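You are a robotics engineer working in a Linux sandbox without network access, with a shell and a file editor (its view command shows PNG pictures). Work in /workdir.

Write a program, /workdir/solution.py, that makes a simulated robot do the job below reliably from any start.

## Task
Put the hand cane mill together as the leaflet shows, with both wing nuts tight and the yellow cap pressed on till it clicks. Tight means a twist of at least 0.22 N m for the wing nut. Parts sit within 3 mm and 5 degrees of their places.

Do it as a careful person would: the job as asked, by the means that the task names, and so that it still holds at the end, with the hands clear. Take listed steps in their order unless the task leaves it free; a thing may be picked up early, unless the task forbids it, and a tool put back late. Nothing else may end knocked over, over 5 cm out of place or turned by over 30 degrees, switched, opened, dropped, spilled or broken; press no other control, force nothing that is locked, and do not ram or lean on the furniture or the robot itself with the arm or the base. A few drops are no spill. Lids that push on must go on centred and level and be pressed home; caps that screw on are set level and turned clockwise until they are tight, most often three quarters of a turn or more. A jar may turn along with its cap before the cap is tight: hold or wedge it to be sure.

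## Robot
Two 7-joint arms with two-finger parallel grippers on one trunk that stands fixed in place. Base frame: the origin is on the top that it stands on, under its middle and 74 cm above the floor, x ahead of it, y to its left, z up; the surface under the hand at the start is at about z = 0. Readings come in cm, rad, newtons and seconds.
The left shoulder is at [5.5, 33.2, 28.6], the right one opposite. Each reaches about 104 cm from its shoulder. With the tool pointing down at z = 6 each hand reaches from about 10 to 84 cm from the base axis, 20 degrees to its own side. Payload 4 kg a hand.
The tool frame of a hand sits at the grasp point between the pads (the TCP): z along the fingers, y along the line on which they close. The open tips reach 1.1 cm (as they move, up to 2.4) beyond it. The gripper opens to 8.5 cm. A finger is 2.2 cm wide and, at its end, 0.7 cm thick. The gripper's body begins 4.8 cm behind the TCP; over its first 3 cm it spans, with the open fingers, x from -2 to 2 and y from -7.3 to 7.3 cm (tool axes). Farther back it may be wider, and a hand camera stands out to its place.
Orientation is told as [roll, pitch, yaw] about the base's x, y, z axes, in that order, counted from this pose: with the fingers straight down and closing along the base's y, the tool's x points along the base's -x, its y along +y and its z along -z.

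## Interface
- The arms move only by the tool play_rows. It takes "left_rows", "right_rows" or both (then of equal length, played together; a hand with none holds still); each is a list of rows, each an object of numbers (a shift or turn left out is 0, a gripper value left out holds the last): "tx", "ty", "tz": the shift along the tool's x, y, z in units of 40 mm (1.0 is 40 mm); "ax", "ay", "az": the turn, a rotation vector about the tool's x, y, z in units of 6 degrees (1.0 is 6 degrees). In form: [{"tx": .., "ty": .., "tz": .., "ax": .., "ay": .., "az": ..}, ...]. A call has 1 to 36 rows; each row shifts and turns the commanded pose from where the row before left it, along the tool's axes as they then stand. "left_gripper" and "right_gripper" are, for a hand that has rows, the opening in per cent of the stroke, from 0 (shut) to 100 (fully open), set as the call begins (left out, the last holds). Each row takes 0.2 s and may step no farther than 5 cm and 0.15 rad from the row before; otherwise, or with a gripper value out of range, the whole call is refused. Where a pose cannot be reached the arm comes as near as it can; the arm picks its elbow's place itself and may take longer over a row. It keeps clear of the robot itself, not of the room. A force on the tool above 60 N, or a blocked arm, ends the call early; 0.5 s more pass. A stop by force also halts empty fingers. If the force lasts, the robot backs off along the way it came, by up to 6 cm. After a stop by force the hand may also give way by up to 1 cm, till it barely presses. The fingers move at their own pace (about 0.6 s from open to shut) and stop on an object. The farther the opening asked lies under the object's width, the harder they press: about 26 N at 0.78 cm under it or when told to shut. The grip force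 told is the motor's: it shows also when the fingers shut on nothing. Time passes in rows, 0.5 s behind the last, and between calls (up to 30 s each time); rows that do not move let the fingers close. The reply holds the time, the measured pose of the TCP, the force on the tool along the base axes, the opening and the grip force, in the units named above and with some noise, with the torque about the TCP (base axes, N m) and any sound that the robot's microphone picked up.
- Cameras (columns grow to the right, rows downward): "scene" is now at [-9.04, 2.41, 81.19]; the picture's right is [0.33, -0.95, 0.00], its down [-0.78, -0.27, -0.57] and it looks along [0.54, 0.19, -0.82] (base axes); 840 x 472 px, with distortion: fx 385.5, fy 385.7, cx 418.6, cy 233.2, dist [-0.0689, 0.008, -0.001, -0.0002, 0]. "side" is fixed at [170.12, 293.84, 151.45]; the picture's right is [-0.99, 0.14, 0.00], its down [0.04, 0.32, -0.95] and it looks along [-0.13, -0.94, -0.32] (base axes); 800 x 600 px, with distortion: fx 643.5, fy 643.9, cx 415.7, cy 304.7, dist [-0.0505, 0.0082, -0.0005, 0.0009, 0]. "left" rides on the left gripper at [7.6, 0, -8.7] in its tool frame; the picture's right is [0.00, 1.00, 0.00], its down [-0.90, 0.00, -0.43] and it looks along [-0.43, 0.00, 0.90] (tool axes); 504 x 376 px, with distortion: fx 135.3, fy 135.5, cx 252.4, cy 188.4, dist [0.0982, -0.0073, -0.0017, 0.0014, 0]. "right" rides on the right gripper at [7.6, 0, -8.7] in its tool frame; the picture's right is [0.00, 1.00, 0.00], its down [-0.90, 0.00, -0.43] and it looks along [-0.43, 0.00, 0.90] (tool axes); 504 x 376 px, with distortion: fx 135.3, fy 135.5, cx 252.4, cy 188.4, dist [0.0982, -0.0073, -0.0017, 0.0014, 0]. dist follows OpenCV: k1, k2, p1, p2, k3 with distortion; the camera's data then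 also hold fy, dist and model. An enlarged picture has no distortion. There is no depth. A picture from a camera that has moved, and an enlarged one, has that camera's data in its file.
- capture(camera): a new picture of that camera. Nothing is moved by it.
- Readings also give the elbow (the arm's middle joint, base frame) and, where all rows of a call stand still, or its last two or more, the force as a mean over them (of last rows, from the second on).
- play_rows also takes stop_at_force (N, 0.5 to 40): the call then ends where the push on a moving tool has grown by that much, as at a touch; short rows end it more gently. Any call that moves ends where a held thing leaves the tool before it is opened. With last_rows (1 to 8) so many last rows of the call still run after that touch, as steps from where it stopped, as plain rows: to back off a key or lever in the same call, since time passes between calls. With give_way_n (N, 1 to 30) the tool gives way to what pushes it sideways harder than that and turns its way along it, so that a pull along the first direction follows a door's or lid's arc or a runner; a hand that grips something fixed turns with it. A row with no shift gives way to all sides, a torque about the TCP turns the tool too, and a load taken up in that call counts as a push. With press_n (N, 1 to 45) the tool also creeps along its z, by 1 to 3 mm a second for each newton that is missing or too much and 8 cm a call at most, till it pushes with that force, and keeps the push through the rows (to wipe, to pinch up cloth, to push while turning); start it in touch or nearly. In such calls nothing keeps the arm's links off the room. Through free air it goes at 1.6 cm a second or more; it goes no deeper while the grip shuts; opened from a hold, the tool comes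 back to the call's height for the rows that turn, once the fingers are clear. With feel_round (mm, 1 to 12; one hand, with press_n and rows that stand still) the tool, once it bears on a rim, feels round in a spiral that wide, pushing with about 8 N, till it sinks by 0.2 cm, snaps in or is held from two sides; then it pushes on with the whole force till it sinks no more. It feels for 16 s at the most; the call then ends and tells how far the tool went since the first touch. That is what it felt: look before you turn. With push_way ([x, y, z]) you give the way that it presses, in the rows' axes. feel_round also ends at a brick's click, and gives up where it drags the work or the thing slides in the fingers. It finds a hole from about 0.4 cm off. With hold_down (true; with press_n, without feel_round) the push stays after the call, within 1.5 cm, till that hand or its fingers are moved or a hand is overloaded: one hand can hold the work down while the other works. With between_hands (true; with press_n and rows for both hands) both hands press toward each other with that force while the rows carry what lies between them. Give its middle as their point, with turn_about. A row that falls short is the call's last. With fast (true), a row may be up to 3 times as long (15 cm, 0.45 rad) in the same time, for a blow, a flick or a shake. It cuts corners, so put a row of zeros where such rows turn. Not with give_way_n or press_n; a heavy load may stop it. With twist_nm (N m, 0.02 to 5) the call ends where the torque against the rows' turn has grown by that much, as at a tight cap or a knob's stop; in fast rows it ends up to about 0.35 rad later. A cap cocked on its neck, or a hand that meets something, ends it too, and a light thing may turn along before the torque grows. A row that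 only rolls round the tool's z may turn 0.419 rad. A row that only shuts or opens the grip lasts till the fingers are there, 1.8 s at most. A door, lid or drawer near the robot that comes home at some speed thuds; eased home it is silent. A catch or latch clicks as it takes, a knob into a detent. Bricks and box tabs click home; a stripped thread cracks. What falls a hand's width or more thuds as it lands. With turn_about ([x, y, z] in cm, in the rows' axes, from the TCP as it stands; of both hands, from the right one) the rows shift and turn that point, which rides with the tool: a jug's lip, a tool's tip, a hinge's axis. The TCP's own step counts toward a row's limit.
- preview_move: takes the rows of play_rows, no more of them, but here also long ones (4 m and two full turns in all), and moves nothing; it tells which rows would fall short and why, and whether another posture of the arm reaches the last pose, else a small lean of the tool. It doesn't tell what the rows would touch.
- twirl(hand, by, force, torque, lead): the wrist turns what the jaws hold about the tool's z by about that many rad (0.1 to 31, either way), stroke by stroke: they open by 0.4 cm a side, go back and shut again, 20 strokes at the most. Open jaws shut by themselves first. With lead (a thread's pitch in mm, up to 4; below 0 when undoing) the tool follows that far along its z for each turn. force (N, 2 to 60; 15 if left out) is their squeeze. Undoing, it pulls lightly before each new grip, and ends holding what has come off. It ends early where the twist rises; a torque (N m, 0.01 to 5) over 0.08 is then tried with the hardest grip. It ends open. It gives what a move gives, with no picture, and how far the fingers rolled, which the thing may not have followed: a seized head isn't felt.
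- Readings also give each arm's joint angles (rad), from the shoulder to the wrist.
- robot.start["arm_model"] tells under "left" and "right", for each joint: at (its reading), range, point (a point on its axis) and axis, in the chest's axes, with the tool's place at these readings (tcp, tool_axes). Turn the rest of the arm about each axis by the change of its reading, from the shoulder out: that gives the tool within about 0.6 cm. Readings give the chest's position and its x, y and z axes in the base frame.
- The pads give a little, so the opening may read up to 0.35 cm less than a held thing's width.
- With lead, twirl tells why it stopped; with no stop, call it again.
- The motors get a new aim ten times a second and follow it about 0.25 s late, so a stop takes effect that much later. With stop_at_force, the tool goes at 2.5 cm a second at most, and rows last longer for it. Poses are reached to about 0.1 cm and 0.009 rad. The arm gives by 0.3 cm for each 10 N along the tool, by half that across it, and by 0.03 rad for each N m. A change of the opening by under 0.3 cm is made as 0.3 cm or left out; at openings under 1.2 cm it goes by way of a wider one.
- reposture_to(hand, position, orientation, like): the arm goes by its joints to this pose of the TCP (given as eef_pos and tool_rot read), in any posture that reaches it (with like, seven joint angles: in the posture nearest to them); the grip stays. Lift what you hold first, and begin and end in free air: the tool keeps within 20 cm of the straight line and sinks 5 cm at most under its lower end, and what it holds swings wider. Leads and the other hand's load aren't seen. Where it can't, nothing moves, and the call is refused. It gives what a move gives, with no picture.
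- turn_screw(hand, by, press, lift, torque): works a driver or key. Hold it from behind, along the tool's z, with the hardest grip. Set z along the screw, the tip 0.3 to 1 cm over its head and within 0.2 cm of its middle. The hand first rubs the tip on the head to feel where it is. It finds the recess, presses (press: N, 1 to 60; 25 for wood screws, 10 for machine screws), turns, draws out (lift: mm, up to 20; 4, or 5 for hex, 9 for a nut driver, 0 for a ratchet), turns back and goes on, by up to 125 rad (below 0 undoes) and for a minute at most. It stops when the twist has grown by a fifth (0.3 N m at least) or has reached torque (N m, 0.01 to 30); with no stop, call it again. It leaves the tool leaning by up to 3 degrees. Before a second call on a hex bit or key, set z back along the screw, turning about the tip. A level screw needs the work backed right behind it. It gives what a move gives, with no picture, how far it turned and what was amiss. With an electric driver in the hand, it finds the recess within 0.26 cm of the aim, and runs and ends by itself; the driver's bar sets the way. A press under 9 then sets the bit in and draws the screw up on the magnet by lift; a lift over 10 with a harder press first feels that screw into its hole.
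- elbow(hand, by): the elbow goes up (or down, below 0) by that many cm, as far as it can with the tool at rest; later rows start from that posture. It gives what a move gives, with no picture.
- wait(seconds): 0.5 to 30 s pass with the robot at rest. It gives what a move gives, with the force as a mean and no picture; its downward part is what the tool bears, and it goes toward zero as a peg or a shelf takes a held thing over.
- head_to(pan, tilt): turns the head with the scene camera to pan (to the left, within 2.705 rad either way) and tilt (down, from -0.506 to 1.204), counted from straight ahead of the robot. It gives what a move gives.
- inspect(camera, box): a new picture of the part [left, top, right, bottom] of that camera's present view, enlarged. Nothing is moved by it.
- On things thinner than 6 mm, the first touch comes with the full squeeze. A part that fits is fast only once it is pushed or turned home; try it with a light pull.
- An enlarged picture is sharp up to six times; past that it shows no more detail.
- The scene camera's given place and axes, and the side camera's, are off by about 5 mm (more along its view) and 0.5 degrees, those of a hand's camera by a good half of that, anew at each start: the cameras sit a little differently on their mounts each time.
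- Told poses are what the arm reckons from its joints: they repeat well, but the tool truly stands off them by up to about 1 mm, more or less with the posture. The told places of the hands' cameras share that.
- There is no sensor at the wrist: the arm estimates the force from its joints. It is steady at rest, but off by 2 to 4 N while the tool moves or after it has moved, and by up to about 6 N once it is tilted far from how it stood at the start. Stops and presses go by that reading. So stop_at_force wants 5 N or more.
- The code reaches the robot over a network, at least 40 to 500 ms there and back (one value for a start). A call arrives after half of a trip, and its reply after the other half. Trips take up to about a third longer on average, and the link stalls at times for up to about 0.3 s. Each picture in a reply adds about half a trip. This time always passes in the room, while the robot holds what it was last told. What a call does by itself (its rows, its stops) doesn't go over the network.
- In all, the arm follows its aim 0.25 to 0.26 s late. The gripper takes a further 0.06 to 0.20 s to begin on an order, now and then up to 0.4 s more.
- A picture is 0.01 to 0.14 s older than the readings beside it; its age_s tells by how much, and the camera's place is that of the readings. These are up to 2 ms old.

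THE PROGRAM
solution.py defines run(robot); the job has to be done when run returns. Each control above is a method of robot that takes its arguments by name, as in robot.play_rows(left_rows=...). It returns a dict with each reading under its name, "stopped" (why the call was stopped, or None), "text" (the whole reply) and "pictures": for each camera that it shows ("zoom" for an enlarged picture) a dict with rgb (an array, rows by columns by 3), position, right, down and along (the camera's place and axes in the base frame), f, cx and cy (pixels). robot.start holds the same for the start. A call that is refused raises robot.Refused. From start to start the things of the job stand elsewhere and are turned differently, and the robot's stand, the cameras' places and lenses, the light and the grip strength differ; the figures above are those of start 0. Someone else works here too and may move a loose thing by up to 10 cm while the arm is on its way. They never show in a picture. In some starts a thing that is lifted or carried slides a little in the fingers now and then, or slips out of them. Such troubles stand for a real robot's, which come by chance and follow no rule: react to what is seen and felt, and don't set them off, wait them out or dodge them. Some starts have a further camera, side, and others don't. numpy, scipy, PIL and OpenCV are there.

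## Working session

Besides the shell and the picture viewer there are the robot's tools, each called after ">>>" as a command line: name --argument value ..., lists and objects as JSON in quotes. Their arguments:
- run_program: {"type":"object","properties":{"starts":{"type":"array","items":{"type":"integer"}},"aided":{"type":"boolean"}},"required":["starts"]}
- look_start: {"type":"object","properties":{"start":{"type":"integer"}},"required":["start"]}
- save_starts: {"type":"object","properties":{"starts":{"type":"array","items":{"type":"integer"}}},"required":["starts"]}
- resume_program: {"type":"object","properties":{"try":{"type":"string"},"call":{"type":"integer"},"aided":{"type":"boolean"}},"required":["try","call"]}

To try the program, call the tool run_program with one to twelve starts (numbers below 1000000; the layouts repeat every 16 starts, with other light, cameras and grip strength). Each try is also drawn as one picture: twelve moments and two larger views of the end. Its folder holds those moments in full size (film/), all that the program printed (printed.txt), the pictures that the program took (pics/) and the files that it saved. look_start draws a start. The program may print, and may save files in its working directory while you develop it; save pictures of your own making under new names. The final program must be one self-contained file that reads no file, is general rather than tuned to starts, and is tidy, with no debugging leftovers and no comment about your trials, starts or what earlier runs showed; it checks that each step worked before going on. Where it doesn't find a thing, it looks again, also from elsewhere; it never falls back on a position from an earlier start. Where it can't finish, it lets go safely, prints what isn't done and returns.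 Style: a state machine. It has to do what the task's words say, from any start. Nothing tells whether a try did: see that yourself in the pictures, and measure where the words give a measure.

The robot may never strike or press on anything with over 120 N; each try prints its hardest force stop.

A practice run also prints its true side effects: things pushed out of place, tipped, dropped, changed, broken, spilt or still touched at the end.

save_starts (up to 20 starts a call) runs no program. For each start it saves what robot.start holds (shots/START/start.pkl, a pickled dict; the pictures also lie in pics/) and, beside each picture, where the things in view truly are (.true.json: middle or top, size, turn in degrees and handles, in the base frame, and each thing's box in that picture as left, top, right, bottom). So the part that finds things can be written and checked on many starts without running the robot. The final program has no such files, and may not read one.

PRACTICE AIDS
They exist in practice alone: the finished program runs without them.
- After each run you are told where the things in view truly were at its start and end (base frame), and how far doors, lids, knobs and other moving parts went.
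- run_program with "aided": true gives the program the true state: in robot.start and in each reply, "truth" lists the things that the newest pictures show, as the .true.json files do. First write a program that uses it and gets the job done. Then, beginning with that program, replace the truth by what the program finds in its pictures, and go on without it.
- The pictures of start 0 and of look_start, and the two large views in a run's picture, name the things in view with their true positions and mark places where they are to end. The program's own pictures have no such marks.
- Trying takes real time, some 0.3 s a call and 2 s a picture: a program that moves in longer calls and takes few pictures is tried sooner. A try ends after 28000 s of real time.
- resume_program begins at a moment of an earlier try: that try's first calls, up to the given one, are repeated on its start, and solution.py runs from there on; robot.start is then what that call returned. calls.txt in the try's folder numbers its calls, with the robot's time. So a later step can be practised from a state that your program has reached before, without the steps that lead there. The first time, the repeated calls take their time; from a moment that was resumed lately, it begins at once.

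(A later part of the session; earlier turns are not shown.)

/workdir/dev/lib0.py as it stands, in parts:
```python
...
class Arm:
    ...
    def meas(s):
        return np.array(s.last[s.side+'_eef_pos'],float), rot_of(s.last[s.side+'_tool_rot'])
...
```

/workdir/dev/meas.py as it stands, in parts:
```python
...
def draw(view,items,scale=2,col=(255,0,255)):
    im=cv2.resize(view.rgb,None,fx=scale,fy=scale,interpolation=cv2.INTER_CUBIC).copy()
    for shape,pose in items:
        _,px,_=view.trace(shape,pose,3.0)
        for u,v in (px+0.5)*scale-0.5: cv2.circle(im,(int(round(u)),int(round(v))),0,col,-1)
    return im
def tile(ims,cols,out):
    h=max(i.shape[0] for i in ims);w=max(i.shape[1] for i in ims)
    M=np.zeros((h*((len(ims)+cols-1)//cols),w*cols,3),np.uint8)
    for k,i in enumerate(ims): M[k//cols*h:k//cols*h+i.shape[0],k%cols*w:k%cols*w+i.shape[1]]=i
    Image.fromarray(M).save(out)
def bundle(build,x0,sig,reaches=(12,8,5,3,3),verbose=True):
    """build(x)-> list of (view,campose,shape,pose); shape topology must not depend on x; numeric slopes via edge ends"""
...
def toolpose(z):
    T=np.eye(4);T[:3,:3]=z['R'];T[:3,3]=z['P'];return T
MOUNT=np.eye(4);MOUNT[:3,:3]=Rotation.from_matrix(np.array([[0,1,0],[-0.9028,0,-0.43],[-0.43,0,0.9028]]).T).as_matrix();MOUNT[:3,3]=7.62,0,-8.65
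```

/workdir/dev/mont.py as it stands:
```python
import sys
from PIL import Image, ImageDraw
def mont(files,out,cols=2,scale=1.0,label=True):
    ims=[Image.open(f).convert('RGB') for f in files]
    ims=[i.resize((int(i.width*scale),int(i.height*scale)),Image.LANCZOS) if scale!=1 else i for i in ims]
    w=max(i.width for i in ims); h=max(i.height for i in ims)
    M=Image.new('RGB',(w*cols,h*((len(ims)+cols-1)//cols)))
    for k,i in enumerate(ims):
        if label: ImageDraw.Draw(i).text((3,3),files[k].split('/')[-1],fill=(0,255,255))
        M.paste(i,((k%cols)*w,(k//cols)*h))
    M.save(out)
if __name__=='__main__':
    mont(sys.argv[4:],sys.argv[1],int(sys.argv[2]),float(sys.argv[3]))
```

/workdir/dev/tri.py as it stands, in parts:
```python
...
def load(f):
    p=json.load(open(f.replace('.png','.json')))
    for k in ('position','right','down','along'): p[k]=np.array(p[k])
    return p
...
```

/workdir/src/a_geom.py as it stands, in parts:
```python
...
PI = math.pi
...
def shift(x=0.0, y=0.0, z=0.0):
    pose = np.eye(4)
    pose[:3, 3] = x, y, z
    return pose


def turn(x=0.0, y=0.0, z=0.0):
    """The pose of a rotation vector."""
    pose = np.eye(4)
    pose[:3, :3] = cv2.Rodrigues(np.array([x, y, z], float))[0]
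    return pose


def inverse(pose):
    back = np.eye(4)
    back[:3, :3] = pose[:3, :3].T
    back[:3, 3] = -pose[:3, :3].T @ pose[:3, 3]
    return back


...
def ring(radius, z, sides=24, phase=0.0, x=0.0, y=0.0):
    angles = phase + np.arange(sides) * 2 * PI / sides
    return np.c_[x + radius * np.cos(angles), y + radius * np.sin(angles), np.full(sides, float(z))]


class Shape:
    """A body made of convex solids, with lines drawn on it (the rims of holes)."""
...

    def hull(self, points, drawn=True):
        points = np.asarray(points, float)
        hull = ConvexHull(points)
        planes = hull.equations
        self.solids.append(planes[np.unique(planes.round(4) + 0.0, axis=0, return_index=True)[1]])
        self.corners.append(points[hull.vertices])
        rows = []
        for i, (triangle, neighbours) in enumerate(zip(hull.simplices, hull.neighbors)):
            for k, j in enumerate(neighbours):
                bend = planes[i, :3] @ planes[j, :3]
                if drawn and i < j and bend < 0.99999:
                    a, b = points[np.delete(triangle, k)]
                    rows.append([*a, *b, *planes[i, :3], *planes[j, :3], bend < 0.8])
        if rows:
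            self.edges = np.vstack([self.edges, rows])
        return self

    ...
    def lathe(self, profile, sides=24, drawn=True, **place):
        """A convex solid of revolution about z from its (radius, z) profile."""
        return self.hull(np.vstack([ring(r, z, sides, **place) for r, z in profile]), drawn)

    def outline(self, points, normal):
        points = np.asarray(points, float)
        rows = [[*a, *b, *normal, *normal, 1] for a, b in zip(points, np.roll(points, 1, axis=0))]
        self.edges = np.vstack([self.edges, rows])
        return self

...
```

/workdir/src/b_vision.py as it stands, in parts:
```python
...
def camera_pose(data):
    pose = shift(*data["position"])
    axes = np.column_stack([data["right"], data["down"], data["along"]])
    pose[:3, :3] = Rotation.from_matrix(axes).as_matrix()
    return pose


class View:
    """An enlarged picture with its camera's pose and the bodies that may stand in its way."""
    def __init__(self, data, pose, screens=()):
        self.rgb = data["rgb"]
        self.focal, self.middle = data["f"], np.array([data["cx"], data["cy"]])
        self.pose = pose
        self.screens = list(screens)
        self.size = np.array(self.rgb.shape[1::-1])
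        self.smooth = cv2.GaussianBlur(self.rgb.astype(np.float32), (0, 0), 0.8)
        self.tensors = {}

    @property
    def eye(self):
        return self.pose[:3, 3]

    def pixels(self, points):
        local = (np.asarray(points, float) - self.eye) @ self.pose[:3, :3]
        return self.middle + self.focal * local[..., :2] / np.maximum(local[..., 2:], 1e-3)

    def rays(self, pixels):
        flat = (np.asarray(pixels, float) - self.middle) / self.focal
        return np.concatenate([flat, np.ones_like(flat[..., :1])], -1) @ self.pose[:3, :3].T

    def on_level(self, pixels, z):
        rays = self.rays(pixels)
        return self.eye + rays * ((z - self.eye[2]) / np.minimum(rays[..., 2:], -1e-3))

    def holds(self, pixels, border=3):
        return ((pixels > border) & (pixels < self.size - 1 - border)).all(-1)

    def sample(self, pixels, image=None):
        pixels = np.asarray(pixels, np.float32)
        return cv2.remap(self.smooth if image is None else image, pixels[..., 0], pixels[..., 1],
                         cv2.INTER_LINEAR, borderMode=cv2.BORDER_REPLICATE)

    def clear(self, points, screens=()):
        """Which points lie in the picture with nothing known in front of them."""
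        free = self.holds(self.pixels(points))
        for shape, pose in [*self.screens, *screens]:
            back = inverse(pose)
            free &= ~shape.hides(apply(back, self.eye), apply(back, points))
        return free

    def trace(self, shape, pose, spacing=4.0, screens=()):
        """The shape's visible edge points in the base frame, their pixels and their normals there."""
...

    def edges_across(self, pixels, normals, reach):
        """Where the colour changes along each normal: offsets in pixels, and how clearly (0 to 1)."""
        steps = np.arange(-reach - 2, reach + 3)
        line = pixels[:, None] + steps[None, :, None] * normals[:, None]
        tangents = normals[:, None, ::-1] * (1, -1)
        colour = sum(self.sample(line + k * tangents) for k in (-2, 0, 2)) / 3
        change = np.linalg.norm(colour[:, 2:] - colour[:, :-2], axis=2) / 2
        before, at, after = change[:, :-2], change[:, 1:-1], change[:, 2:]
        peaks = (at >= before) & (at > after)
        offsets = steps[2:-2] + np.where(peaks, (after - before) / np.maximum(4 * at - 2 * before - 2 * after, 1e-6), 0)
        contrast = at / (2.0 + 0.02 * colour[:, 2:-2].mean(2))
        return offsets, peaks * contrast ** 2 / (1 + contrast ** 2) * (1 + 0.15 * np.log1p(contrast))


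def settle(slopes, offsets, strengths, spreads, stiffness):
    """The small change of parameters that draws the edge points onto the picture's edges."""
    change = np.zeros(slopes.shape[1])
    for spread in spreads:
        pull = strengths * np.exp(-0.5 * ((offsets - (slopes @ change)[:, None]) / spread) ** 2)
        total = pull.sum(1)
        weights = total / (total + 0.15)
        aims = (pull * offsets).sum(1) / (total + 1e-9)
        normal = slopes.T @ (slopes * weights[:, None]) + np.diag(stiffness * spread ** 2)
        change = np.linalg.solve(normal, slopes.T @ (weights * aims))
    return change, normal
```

>>> run_program --starts '[0]'

```text
start 0: the program ran to its end; ended at 53 s after 38 calls; force stops 0; side effects: none; picture: runs/008_start0/film.png
truly, at the start (base frame, cm): flanged bush middle [50.0, 9.6, 1.3], turned 90.0 degrees; flanged bush middle [52.0, 2.1, 1.3], turned -7.0 degrees; flanged bush middle [61.3, -17.1, 1.3], turned 77.0 degrees; flanged bush middle [59.4, 11.9, 1.3], turned 27.0 degrees; flanged bush middle [56.0, -8.6, 1.3], turned 155.0 degrees; flanged bush middle [54.8, -12.9, 1.3], turned -75.0 degrees; short-shaft roller middle [28.8, 17.4, 7.7], turned -63.0 degrees; gear middle [59.6, 39.8, 1.2], turned 71.0 degrees; long-shaft roller middle [20.5, 19.5, 9.4], turned 99.0 degrees; gear middle [29.5, 37.2, 1.2], turned 6.0 degrees; short-shaft roller middle [43.8, -14.6, 2.6], turned -98.0 degrees; gear middle [35.5, 59.5, 1.2], turned 158.0 degrees; bearing plate middle [51.4, 31.7, 0.7], turned 94.0 degrees; crank middle [53.2, 69.4, 3.9], turned 132.0 degrees; cane guide middle [50.1, 60.0, 4.5], turned 171.0 degrees; wing nut middle [41.2, 44.0, 0.7], turned -136.0 degrees
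truly, at the end (base frame, cm): flanged bush middle [50.0, 9.6, 1.3], turned 90.0 degrees; flanged bush middle [52.0, 2.1, 1.3], turned -7.0 degrees; flanged bush middle [61.3, -17.1, 1.3], turned 77.0 degrees; flanged bush middle [59.4, 11.9, 1.3], turned 27.0 degrees; flanged bush middle [56.0, -8.6, 1.3], turned 155.0 degrees; flanged bush middle [54.8, -12.9, 1.3], turned -75.0 degrees; short-shaft roller middle [28.8, 17.4, 7.7], turned -63.0 degrees; gear middle [59.6, 39.8, 1.2], turned 71.0 degrees; long-shaft roller middle [20.5, 19.5, 9.4], turned 99.0 degrees; gear middle [29.5, 37.2, 1.2], turned 6.0 degrees; short-shaft roller middle [43.8, -14.6, 2.6], turned -98.0 degrees; gear middle [35.5, 59.5, 1.2], turned 158.0 degrees; bearing plate middle [51.4, 31.7, 0.7], turned 94.0 degrees; crank middle [53.2, 69.4, 3.9], turned 132.0 degrees; cane guide middle [50.1, 60.0, 4.5], turned 171.0 degrees; wing nut middle [41.2, 44.0, 0.7], turned -136.0 degrees
3] F [-1.3, -1.2, -1.0] w 8.53 q [0.62, 0.742, -0.188, 0.812, -0.36, 2.051, 2.262] t 2.0
right cmd [33.  5. 36.] err [ 0.04  0.05 -0.03] [0.002 0.001 0.004] F [-1.0, -1.3, -0.8] w 2.6 q [0.62, 0.742, -0.188, 0.812, -0.361, 2.049, 2.262] t 6.3
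right cmd [33.  5. 36.] err [ 0.02  0.04 -0.01] [-0.002  0.005 -0.003] F [-0.6, -0.3, -1.9] w 2.6 q [0.62, 0.744, -0.187, 0.81, -0.365, 2.053, 0.684] t 11.7
right cmd [ 30. -20.  30.] err [-0.01  0.    0.02] [-0.    -0.     0.003] F [-1.2, 0.1, 0.0] w 2.6 q [0.576, -0.065, 0.079, 1.946, 0.005, 1.262, -1.138] t 17.2
right cmd [ 22. -14.  14.] err [-0.06  0.01 -0.04] [0.001 0.001 0.003] F [-0.2, -0.8, 0.4] w 2.6 q [0.757, 0.15, -0.12, 2.356, 0.028, 0.637, -1.538] t 19.2
right cmd [ 22. -14.  14.] err [-0.03  0.   -0.03] [ 0.002 -0.     0.003] F [-0.1, -0.8, 0.4] w 8.53 q [0.756, 0.15, -0.12, 2.356, 0.026, 0.637, -1.536] t 21.0
right cmd [ 22. -14.  14.] err [-0.03  0.   -0.03] [ 0.002 -0.     0.003] F [0.0, -0.8, 0.2] w 5.92 q [0.756, 0.15, -0.12, 2.356, 0.026, 0.637, -1.536] t 24.5
right cmd [ 22. -14.  14.] err [-0.03  0.   -0.03] [ 0.002 -0.     0.003] F [-0.2, -0.8, 0.4] w 3.44 q [0.756, 0.15, -0.12, 2.356, 0.026, 0.637, -1.536] t 27.8
right cmd [ 22. -14.  14.] err [-0.03  0.   -0.03] [ 0.002 -0.     0.003] F [0.0, -1.0, 0.3] w 1.24 q [0.756, 0.15, -0.12, 2.356, 0.026, 0.637, -1.536] t 31.2
right cmd [ 22. -14.  14.] err [-0.03  0.   -0.03] [ 0.002 -0.     0.003] F [-0.2, -0.8, 0.3] w 0.0 q [0.756, 0.15, -0.12, 2.356, 0.026, 0.637, -1.536] t 34.5
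right cmd [ 22. -14.  30.] err [-0.05 -0.04  0.05] [ 0.    -0.005 -0.001] F [-1.3, 0.3, -1.8] w 8.53 q [0.724, -0.126, -0.126, 1.997, -0.012, 1.265, -1.489] t 38.2
right cmd [38.71 17.13 35.19] err [-0.05  0.09  0.  ] [ 0.002 -0.     0.002] F [0.2, -0.3, -0.6] w 8.53 q [1.002, 0.77, 0.038, 0.565, -0.03, 1.805, -2.721] t 41.1
right cmd [40.74 27.17 30.07] err [-1.57 -7.23  3.62] [ 0.221  0.05  -0.555] F [0.1, -1.2, 0.7] w 8.53 q [1.045, 1.0, 0.052, 0.134, 0.028, 2.054, -2.508] t 43.3
right cmd [40.76 27.5  29.08] err [-1.36 -7.13  3.68] [ 0.216  0.045 -0.552] F [-0.3, 0.6, 0.5] w 8.53 q [1.105, 0.67, -0.024, 0.869, 0.236, 1.438, -1.721] t 46.3
right cmd [54.27 14.88 30.78] err [-10.12 -12.24  -0.19] [ 0.225  0.047 -0.563] F [0.2, 0.3, 1.8] w 8.53 q [0.398, 0.375, -0.098, 1.532, -0.508, 1.094, -1.576] t 49.1
right cmd [40.48  6.44 28.79] err [-12.47  -3.2   -0.42] [ 0.218  0.049 -0.558] F [1.4, -0.7, 1.2] w 8.53 q [0.709, -0.028, -0.201, 2.162, -0.365, 0.447, -2.779] t 52.2
```

```bash
cd /workdir; python3 dev/mont.py /tmp/a.png 2 1 $(ls runs/008_start0/pics/*zoom.png | sed -n '1p;3p;4p;5p');  python3 dev/mont.py /tmp/b.png 4 0.9 $(ls runs/008_start0/pics/*zoom.png | sed -n '6,13p')
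```

```text
(no output)
```

View /tmp/a.png

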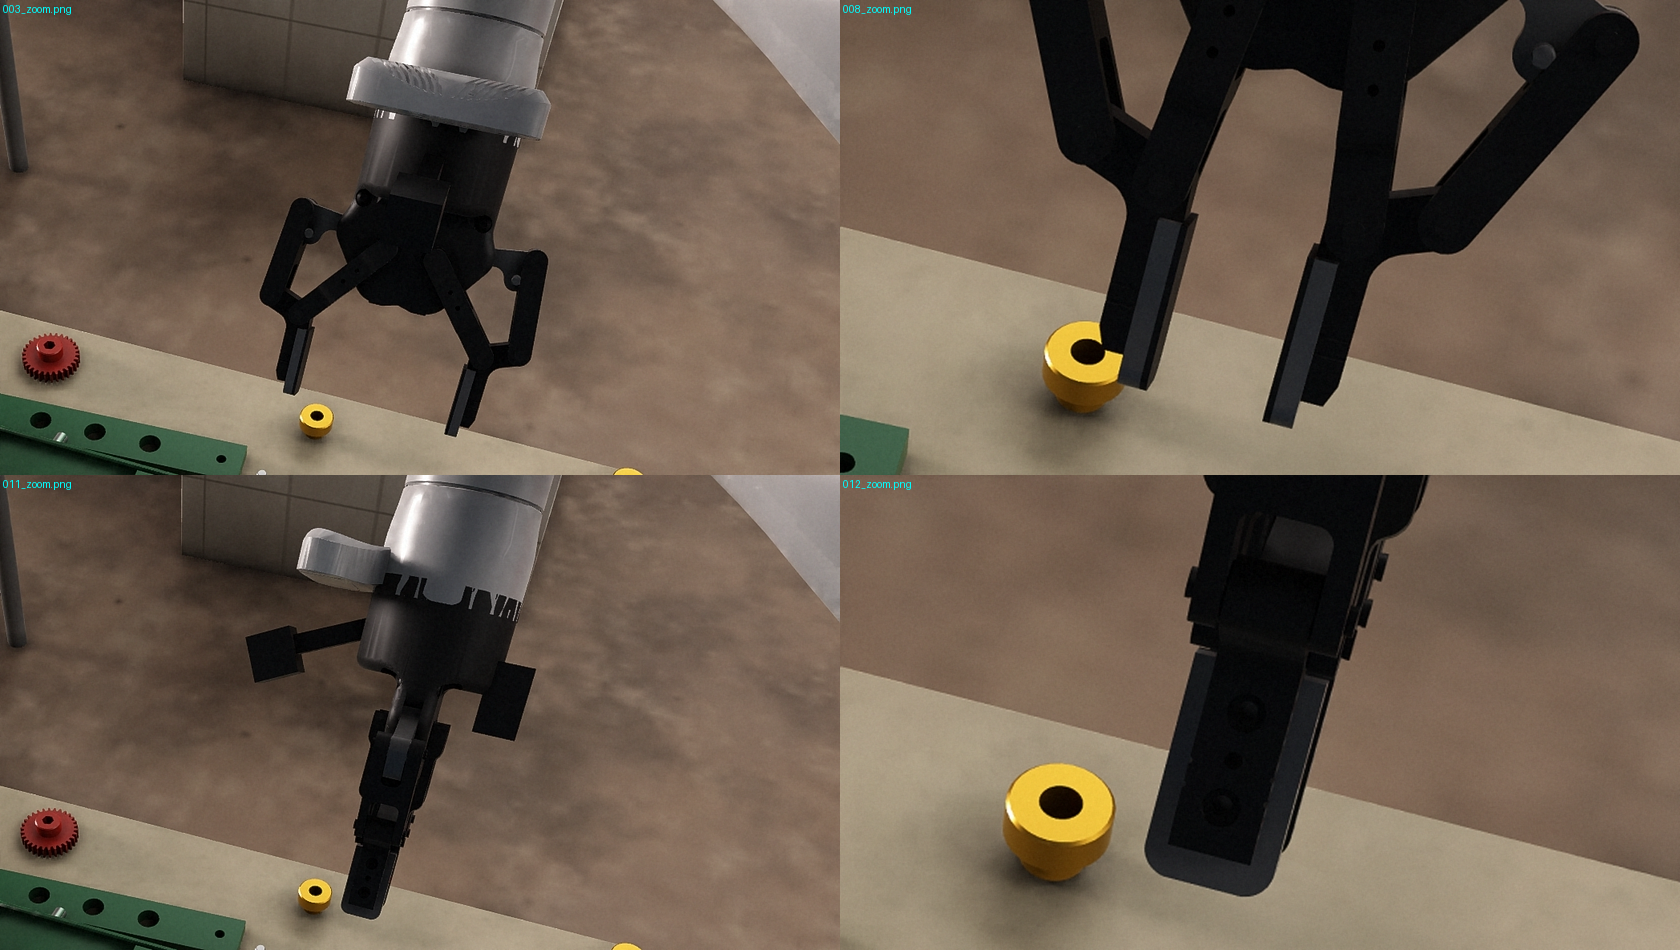

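View /tmp/b.png

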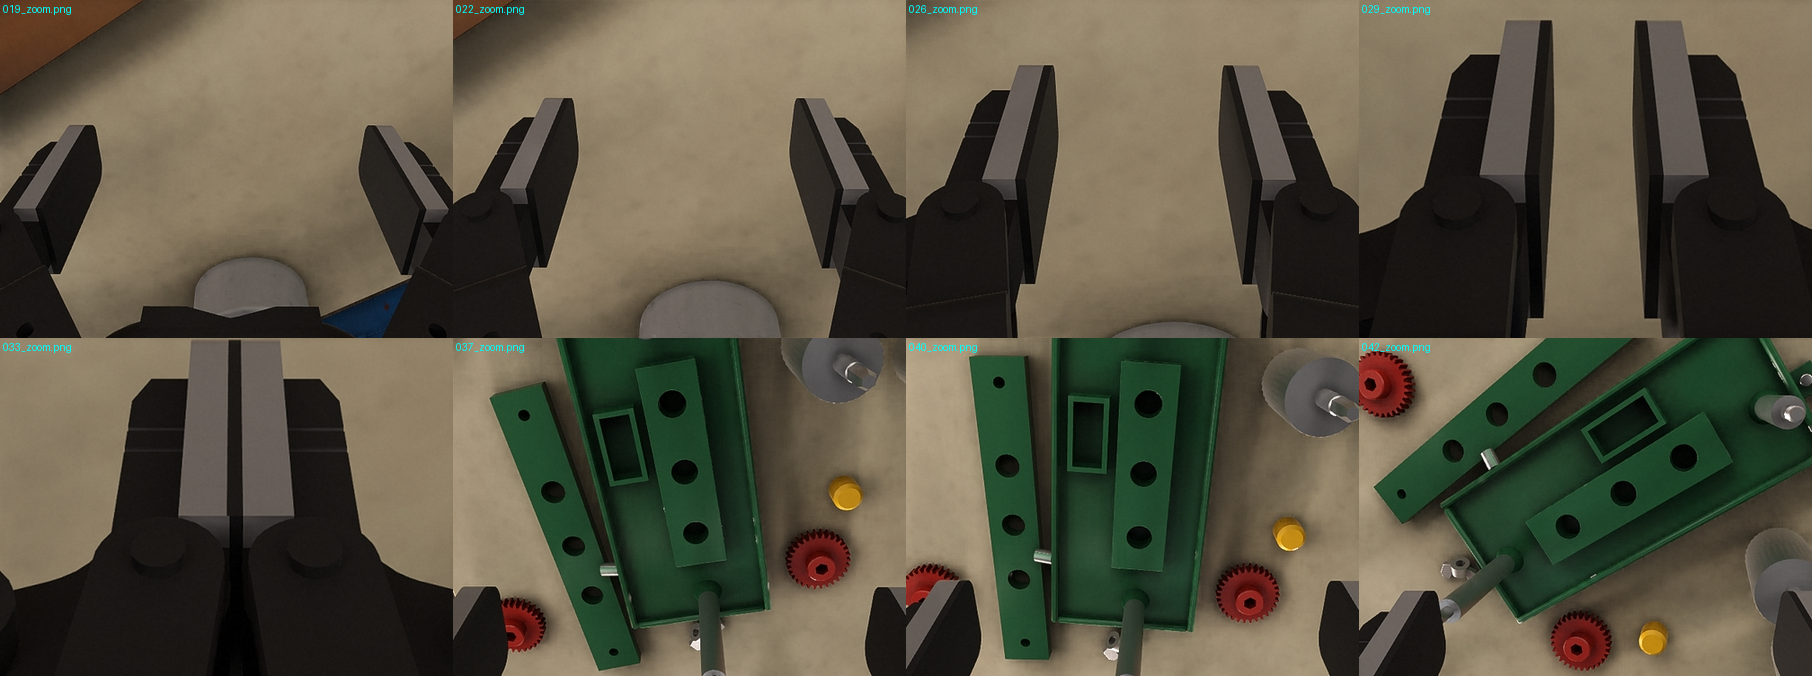

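```bash
cd /workdir/dev; cat > m4.py <<'EOF'
from meas import *
Z=pickle.load(open('/workdir/runs/008_start0/shots.pkl','rb'))
def onplane(z,uv,axis,val):
    v=View(z,inverse(toolpose(z))@camera_pose(z)); r=v.rays(uv); return v.eye+r*((val-v.eye[axis])/r[:,axis:axis+1])
def rel(z,uv,axis,val,ref,refval):
    P=onplane(z,np.array([ref]+uv,float),axis,val); return P[1:]-P[0]+refval
print('side', rel(Z[3],[(247,163),(256,208),(303,196),(295,151),(298,92),(310,55),(388,72),(357,185),(500,187),(536,194),(515,266),(473,253),(520,140),(545,70),(372,236),(449,250)],1,0,(361,442),np.array([0,0,2.35])))
print('front', rel(Z[0],[(290,394),(277,378),(286,322),(261,294),(290,206),(302,198),(337,230),(546,262),(530,362),(488,372),(472,424),(365,303),(425,314),(356,190),(499,215)],0,0.8,(370,415),np.array([0,0,1.1])))
print('30', rel(Z[2],[(280,383),(263,350),(286,205),(220,150),(795,50),(780,8),(625,245),(535,265),(484,405),(335,215),(455,80)],0,0.8,(365,408),np.array([0,0,2.3])))
F=[z for z in Z if z['tag']=='fing']; B=[z for z in Z if z['tag']=='base']
def pads(p,w,t):
    s=Shape()
    for k in(-1,1):
        for y0,y1 in((0,p['e0']),(p['e0'],p['e1'])):
            prof=[(a*p['hx'],t-p['len']) for a in(-1,1)]+[(a*(p['hx']-p['rc']+p['rc']*math.cos(b)),t-p['rc']+p['rc']*math.sin(b)) for a in(-1,1) for b in np.linspace(0,PI/2,4)]
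            s.hull([(x,k*(w/2+p['dw']+y),z) for x,z in prof for y in(y0+.002,y1)])
        s.box((-1.9,1.9),(k*(w/2+.1),k*(w/2+2.5)),(t-6,t-4.0),False)
        s.box((-.7,.7),(k*(w/2+.8),k*(w/2+1.3)),(t-4,t-.7),False)
    return s
def basem(p):
    s=Shape()
    for k in(-1,0,1): s.outline(ring(p['rh'],p['zb'],24,x=k*5.5),UP)
    s.outline([(a*8.5,b*2.2,p['zb']) for a,b in((1,1),(1,-1),(-1,-1),(-1,1))],UP)
    for k in(-1,1):
        s.lathe([(.9,5),(.9,p['pz'])],x=k*12.5); s.lathe([(.4,p['pz']+.02),(.4,p['sz']-.1),(.3,p['sz'])],x=k*12.5)
    return s.outline([(-2.75+a*p['ka'],p['ky']+b*(p['ka']-1.4),p['zb']) for a,b in((1,1),(1,-1),(-1,-1),(-1,1))],UP)
def plate(p):
    s=Shape().box((-14.5,14.5),(-2.2,2.2),(0,1.4))
    for k in(-1,0,1): s.outline(ring(p['qh'],1.4,24,x=k*5.5),UP)
    for k in(-1,1): s.outline(ring(p['qs'],1.4,24,x=k*12.5),UP)
    return s
VF=[View(z,camera_pose(z)) for z in F]; VB=[View(z,camera_pose(z)) for z in B]
m=(VB[0].on_level(np.array([[257.,149],[243,73],[270,216]]),4.6)); print(m)
x0=dict(cx=0,cy=0,cz=0,rx=0,ry=0,rz=0,x=m[0,0],y=m[0,1],yaw=PI/2,rh=1.04,zb=4.6,pz=14.2,sz=17,ka=2.575,ky=-4.47,qx=51.4,qy=31.7,qa=math.radians(94),qh=1.04,qs=.45,e0=.1,e1=.7,len=3.75,rc=.5,hx=1.1,dw=0,t0=1.1,t1=1.9,t2=2.25,t3=2.4,t4=2.4)
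names=list(x0)
def build(x,which=3):
    p=dict(zip(names,x)); C=shift(*x[:3])@turn(*x[3:6]); s=basem(p); q=plate(p); out=[]
    if which&1:
        out+=[(v,camera_pose(z)@C,s,shift(p['x'],p['y'])@turn(z=p['yaw'])) for v,z in zip(VB,B)]+[(v,camera_pose(z)@C,q,shift(p['qx'],p['qy'])@turn(z=p['qa'])) for v,z in zip(VB,B)]
    if which&2: out+=[(v,MOUNT@C,pads(p,z['grip'],p['t%d'%k]),np.eye(4)) for k,(v,z) in enumerate(zip(VF,F))]
    return out
x=np.array([x0[n] for n in names],float)
def sg(free): return [(.01 if n in('rx','ry','rz','yaw','qa') else .3) if n in free else 1e-5 for n in names]
x,e=bundle(lambda x:build(x,2),x,sg(names[:3]),(40,30,20,12,8)); print(x[:6])
x,e=bundle(lambda x:build(x,1),x,sg('x y yaw qx qy qa'.split()),(14,10,6))
x,e=bundle(lambda x:build(x,3),x,sg([n for n in names if n not in('e0',)]),(6,4,3,3,3))
print({n:round(float(a),3) for n,a in zip(names,x)},[z['grip'] for z in F])
out=[]
for v,cp,s,P in build(x)[::-1]: v.pose=cp; out.append(draw(v,[(s,P)],1.2))
tile(out[:5]+out[-1:],3,'/tmp/a.png')
EOF
time python3 m4.py
```

```text
side [[  9.814   0.    -10.96 ]
 [  8.797   0.     -8.781]
 [  6.411   0.     -9.915]
 [  7.382   0.    -12.065]
 [  7.922   0.    -14.956]
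 [  7.729   0.    -16.818]
 [  3.559   0.    -16.73 ]
 [  3.715   0.    -11.043]
 [ -3.484   0.    -12.412]
 [ -5.319   0.    -12.438]
 [ -5.349   0.     -8.771]
 [ -3.091   0.     -8.949]
 [ -3.791   0.    -14.797]
 [ -4.008   0.    -18.179]
 [  2.274   0.     -8.675]
 [ -1.849   0.     -8.834]]
front [[  0.      4.604   1.06 ]
 [  0.      5.527   0.363]
 [  0.      5.753  -2.769]
 [  0.      7.46   -3.932]
 [  0.      6.969  -8.781]
 [  0.      6.433  -9.31 ]
 [  0.      4.21   -8.105]
 [  0.     -6.628  -8.806]
 [  0.     -7.357  -3.721]
 [  0.     -5.437  -2.702]
 [  0.     -5.42    0.206]
 [  0.      1.806  -4.738]
 [  0.     -1.428  -4.894]
 [  0.      3.734 -10.279]
 [  0.     -3.701 -10.555]]
30 [[ 0.     1.92   2.233]
 [ 0.     2.457  1.618]
 [ 0.     2.74  -1.559]
 [ 0.     4.402 -2.365]
 [ 0.    -6.475 -7.027]
 [ 0.    -5.952 -7.759]
 [ 0.    -4.334 -2.431]
 [ 0.    -2.666 -1.581]
 [ 0.    -2.435  1.588]
 [ 0.     1.672 -1.601]
 [ 0.    -0.047 -4.919]]
[[39.894 24.836  4.6  ]
 [39.9   19.392  4.6  ]
 [39.841 30.197  4.6  ]]
support 0.388 rms 0.949 [0.74, 0.64, 0.47, 0.26, 0.16]
[-0.057  0.206 -0.557  0.    -0.    -0.   ]
support 0.878 rms 0.67 [0.98, 0.98, 0.89, 0.89, 0.8, 0.93, 0.95, 0.9, 0.85, 0.6]
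support 0.765 rms 0.593 [0.98, 0.97, 0.9, 0.95, 0.95, 0.93, 0.93, 0.91, 0.83, 0.71, 0.74, 0.81, 0.58, 0.5, 0.45]
{'cx': -0.007, 'cy': 0.236, 'cz': -0.542, 'rx': 0.001, 'ry': -0.004, 'rz': 0.002, 'x': 40.037, 'y': 24.977, 'yaw': 1.568, 'rh': 1.029, 'zb': 4.615, 'pz': 14.239, 'sz': 16.997, 'ka': 2.549, 'ky': -4.503, 'qx': 51.424, 'qy': 31.598, 'qa': 1.638, 'qh': 1.021, 'qs': 0.439, 'e0': 0.1, 'e1': 0.64, 'len': 3.849, 'rc': 0.678, 'hx': 1.125, 'dw': -0.019, 't0': 1.155, 't1': 1.91, 't2': 2.219, 't3': 2.455, 't4': 2.426} [8.53, 5.92, 3.44, 1.24, 0.0]
real	0m13.962s
user	0m15.373s
sys	0m0.212s
```

View /tmp/a.png

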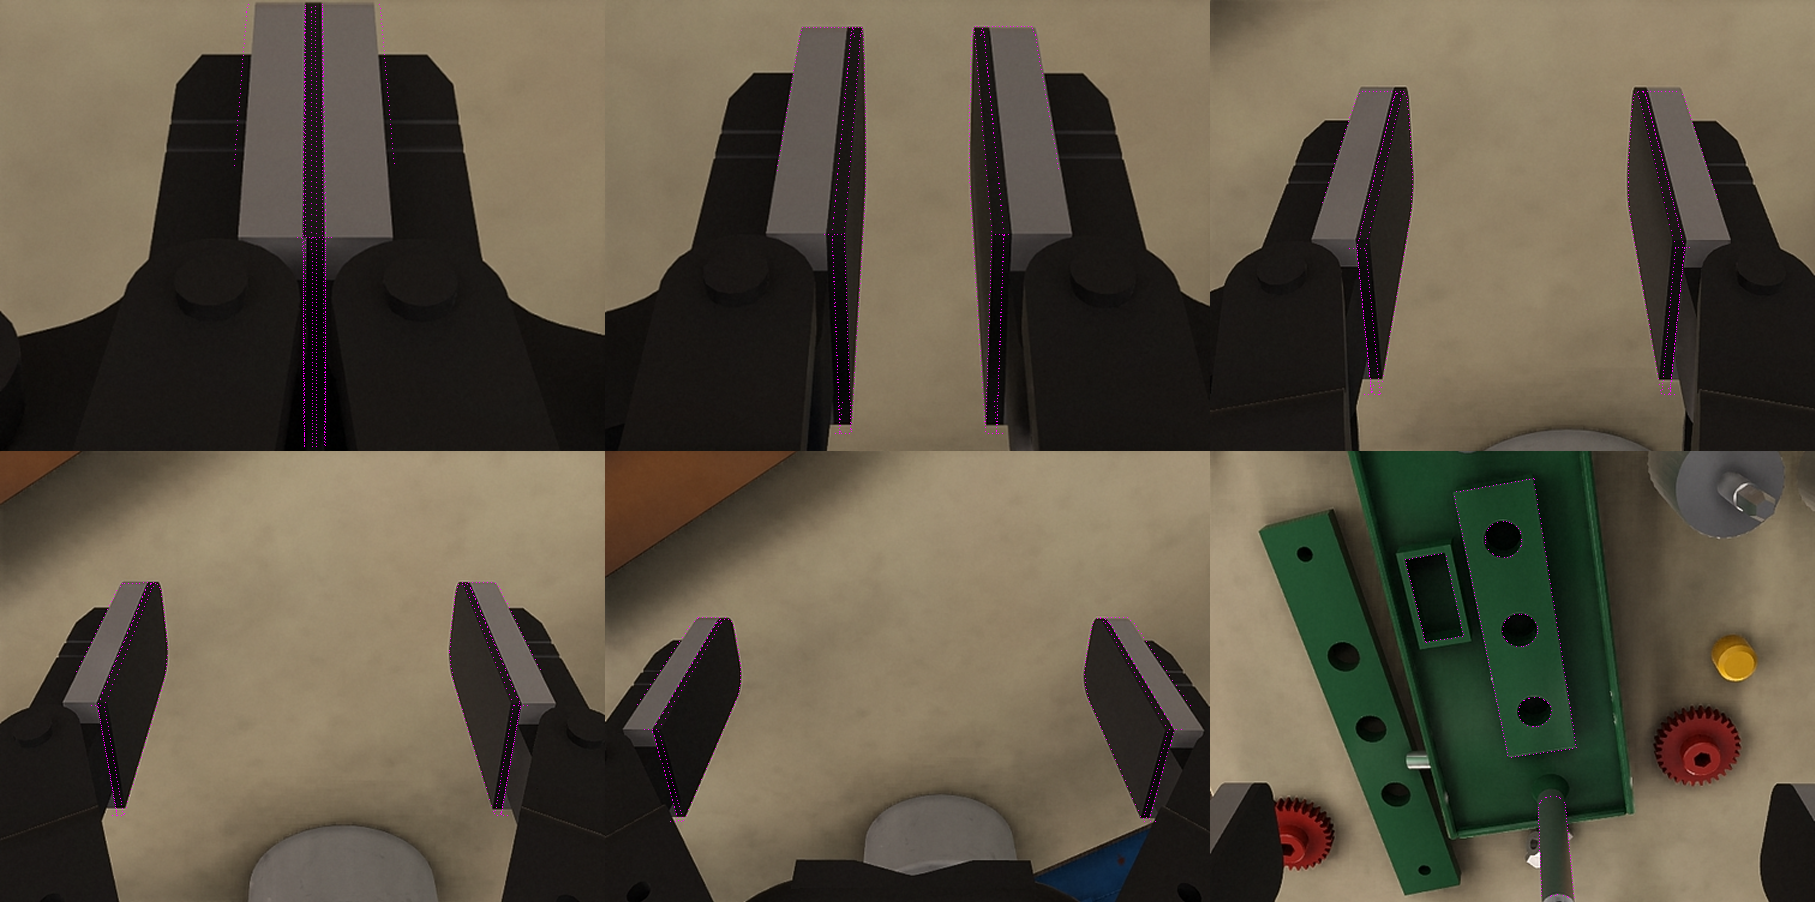

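```bash
cd /workdir/src; cat >> b_vision.py <<'EOF'


def moved(pose, change, frame):
    """The pose after a small shift and turn along the axes of frame, about its origin."""
    return frame @ shift(*change[:3]) @ turn(*change[3:]) @ inverse(frame) @ pose


def edge_slopes(view, points, pixels, normals, frame):
    """How far each edge point moves along its normal for each of the six changes in frame."""
    axes = frame[:3, :3].T
    motions = [*axes, *(np.cross(axis, points - frame[:3, 3]) for axis in axes)]
    return np.column_stack([((view.pixels(points + 1e-4 * motion) - pixels) * normals).sum(1) for motion in motions]) * 1e4


def edge_support(views, shape, pose, screens=()):
    """The share of the shape's visible edge points that lie on an edge, and how many there are."""
    found = []
    for view in views:
        _, pixels, normals = view.trace(shape, pose, 3.0, screens)
        if len(pixels):
            offsets, strengths = view.edges_across(pixels, normals, 2)
            found.append(np.minimum(1, strengths * np.exp(-0.5 * (offsets / 1.1) ** 2)).max(1))
    found = np.concatenate(found) if found else np.zeros(1)
    return float(found.mean()), len(found)


def fit(views, shape, pose, doubt, reaches=(8, 4, 3), frame=None, screens=()):
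    """Draws the shape onto the pictures' edges. doubt: how far off the pose may be, along and
    about the axes of frame (upright axes at the shape's origin if left out)."""
    frame = shift(*pose[:3, 3]) if frame is None else frame
    stiffness = 1 / np.maximum(doubt, 1e-6) ** 2
    total = np.zeros(6)
    for reach in reaches:
        slopes, offsets, strengths = [], [], []
        for view in views:
            points, pixels, normals = view.trace(shape, pose, 3.0, screens)
            if len(points):
                slopes.append(edge_slopes(view, points, pixels, normals, frame))
                offset, strength = view.edges_across(pixels, normals, reach)
                offsets.append(offset)
                strengths.append(strength)
        if sum(map(len, slopes)) < 12:
            break
        change = settle(np.vstack(slopes), np.vstack(offsets), np.vstack(strengths), reach, stiffness, total)
        total += change
        pose = moved(pose, change, frame)
    return pose


def search(view, shape, poses, span, axes=((1, 0, 0), (0, 1, 0)), keep=1, screens=()):
    """Tries the poses, each shifted by up to span along two axes; gives the best (score, pose) pairs."""
    axes = np.array(axes, float)
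    scale = view.focal / np.linalg.norm(poses[0][:3, 3] - view.eye)
    step = max(2.0 / scale, span / 9)
    line = np.arange(-round(span / step), round(span / step) + 1) * step
    grid = np.stack(np.meshgrid(line, line), -1).reshape(-1, 2)
    field = view.edge_field(step * scale / 2)
    spacing = max(3.0, shape.girth * scale / 45)
    results = []
    for pose in poses:
        points, pixels, normals = view.trace(shape, pose, spacing, screens)
        if len(points) < 12:
            continue
        motion = np.stack([view.pixels(points + axis) - view.pixels(points - axis) for axis in axes]) / 2
        tried = view.sample(pixels + np.tensordot(grid, motion, 1), field)
        doubled = np.c_[normals[:, 0] ** 2 - normals[:, 1] ** 2, 2 * normals[:, 0] * normals[:, 1]]
        scores = np.maximum((tried * doubled).sum(2), 0).sum(1) / (len(points) + 8)
        best = scores.argmax()
        results.append((float(scores[best]), shift(*grid[best] @ axes) @ pose))
    return sorted(results, key=lambda result: -result[0])[:keep]
EOF
python3 - <<'EOF'
import re
s=open('/workdir/src/b_vision.py').read()
old=s[s.index('def settle('):s.index('def moved(')]
new='''def settle(slopes, offsets, strengths, reach, stiffness, so_far):
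    """The small change of parameters that draws the edge points onto the picture's edges.
    Neighbouring points err alike, so all together count as no more than 80."""
    change = np.zeros(slopes.shape[1])
    for spread in np.geomspace(reach / 2, max(0.7, reach / 6), 10):
        pull = strengths * np.exp(-0.5 * ((offsets - (slopes @ change)[:, None]) / spread) ** 2)
        total = pull.sum(1)
        weights = total / (total + 0.15) * min(1, 80 / len(total)) / spread ** 2
        aims = (pull * offsets).sum(1) / (total + 1e-9)
        normal = slopes.T @ (slopes * weights[:, None]) + np.diag(stiffness)
        change = np.linalg.solve(normal, slopes.T @ (weights * aims) - stiffness * so_far)
    return change


'''
open('/workdir/dev/meas.py','a').write('\n'+old)
s=s.replace(old,new).replace("self.tensors = {}","self.fields = {}")
s=s.replace('''    def edges_across(self''','''    def edge_field(self, blur):
        """For each pixel, the way its colour changes as a doubled angle, as long as the edge is clear."""
        level = max(0, round(2 * math.log2(max(blur, 1.0))))
        if level not in self.fields:
            blur = 2 ** (level / 2)
            image = cv2.GaussianBlur(self.smooth, (0, 0), 0.45 * blur)
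            across, down = (cv2.Sobel(image, cv2.CV_32F, k, 1 - k, scale=1 / 8) for k in (1, 0))
            field = np.dstack([(across ** 2 - down ** 2).sum(2), 2 * (across * down).sum(2)])
            floor = (2.5 + 0.03 * image.mean(2)) ** 2 / blur
            field /= (np.linalg.norm(field, axis=2) + floor)[..., None]
            self.fields[level] = cv2.GaussianBlur(field, (0, 0), 0.7 * blur)
        return self.fields[level]

    def edges_across(self''')
open('/workdir/src/b_vision.py','w').write(s)
s=open('/workdir/src/a_geom.py').read()
s=s.replace('''    def hull(self, points, drawn=True):''','''    @property
    def girth(self):
        """Roughly the body's size."""
        return float(np.linalg.norm(np.ptp(np.vstack(self.corners), axis=0)))

    def hull(self, points, drawn=True):''')
open('/workdir/src/a_geom.py','w').write(s)
EOF
cd ../dev; python3 - <<'EOF'
from meas import *
Z=pickle.load(open('/workdir/runs/005_start0/shots.pkl','rb'))
v=View(Z[0],camera_pose(Z[0]))
c=v.on_level(np.array([240.,208]),2.4)
a=np.arange(720)*PI/360
for r in np.arange(2.4,3.1,.05):
    px=v.pixels(np.c_[c[0]+r*np.cos(a),c[1]+r*np.sin(a),np.full(720,1.2)]); col=v.sample(px[None])[0]; red=(col[:,0]>1.8*col[:,1])[v.holds(px)]
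    F=np.fft.rfft((col[:,0]>1.8*col[:,1])*1.); k=np.abs(F[10:]).argmax()+10
    print(round(r,2),red.mean().round(2),k,round(math.degrees(-np.angle(F[k])/k),1))
for r in (.5,.55,.58,.6,.63):
    px=v.pixels(np.c_[c[0]+r*np.cos(a),c[1]+r*np.sin(a),np.full(720,2.4)]); col=v.sample(px[None])[0]; d=col[:,0]<130; F=np.fft.rfft(d*1.); print(r,d.mean().round(2),math.degrees(-np.angle(F[6])/6))
print(v.eye)
EOF
```

```text
2.4 1.0 10 -0.0
2.45 1.0 10 -0.0
2.5 1.0 10 -0.0
2.55 1.0 10 -0.0
2.6 0.72 30 2.2
2.65 0.61 30 2.2
2.7 0.54 30 2.2
2.75 0.47 30 2.2
2.8 0.41 30 2.2
2.85 0.37 30 2.2
2.9 0.31 30 2.2
2.95 0.12 30 2.2
3.0 0.0 32 1.4
3.05 0.0 32 1.5
3.1 0.0 33 1.3
0.5 0.99 11.499999999999998
0.55 0.6 8.327217494953643
0.58 0.22 7.713297628698594
0.6 0.09 6.288503199498759
0.63 0.02 6.5
[35.44 59.5  22.06]
```

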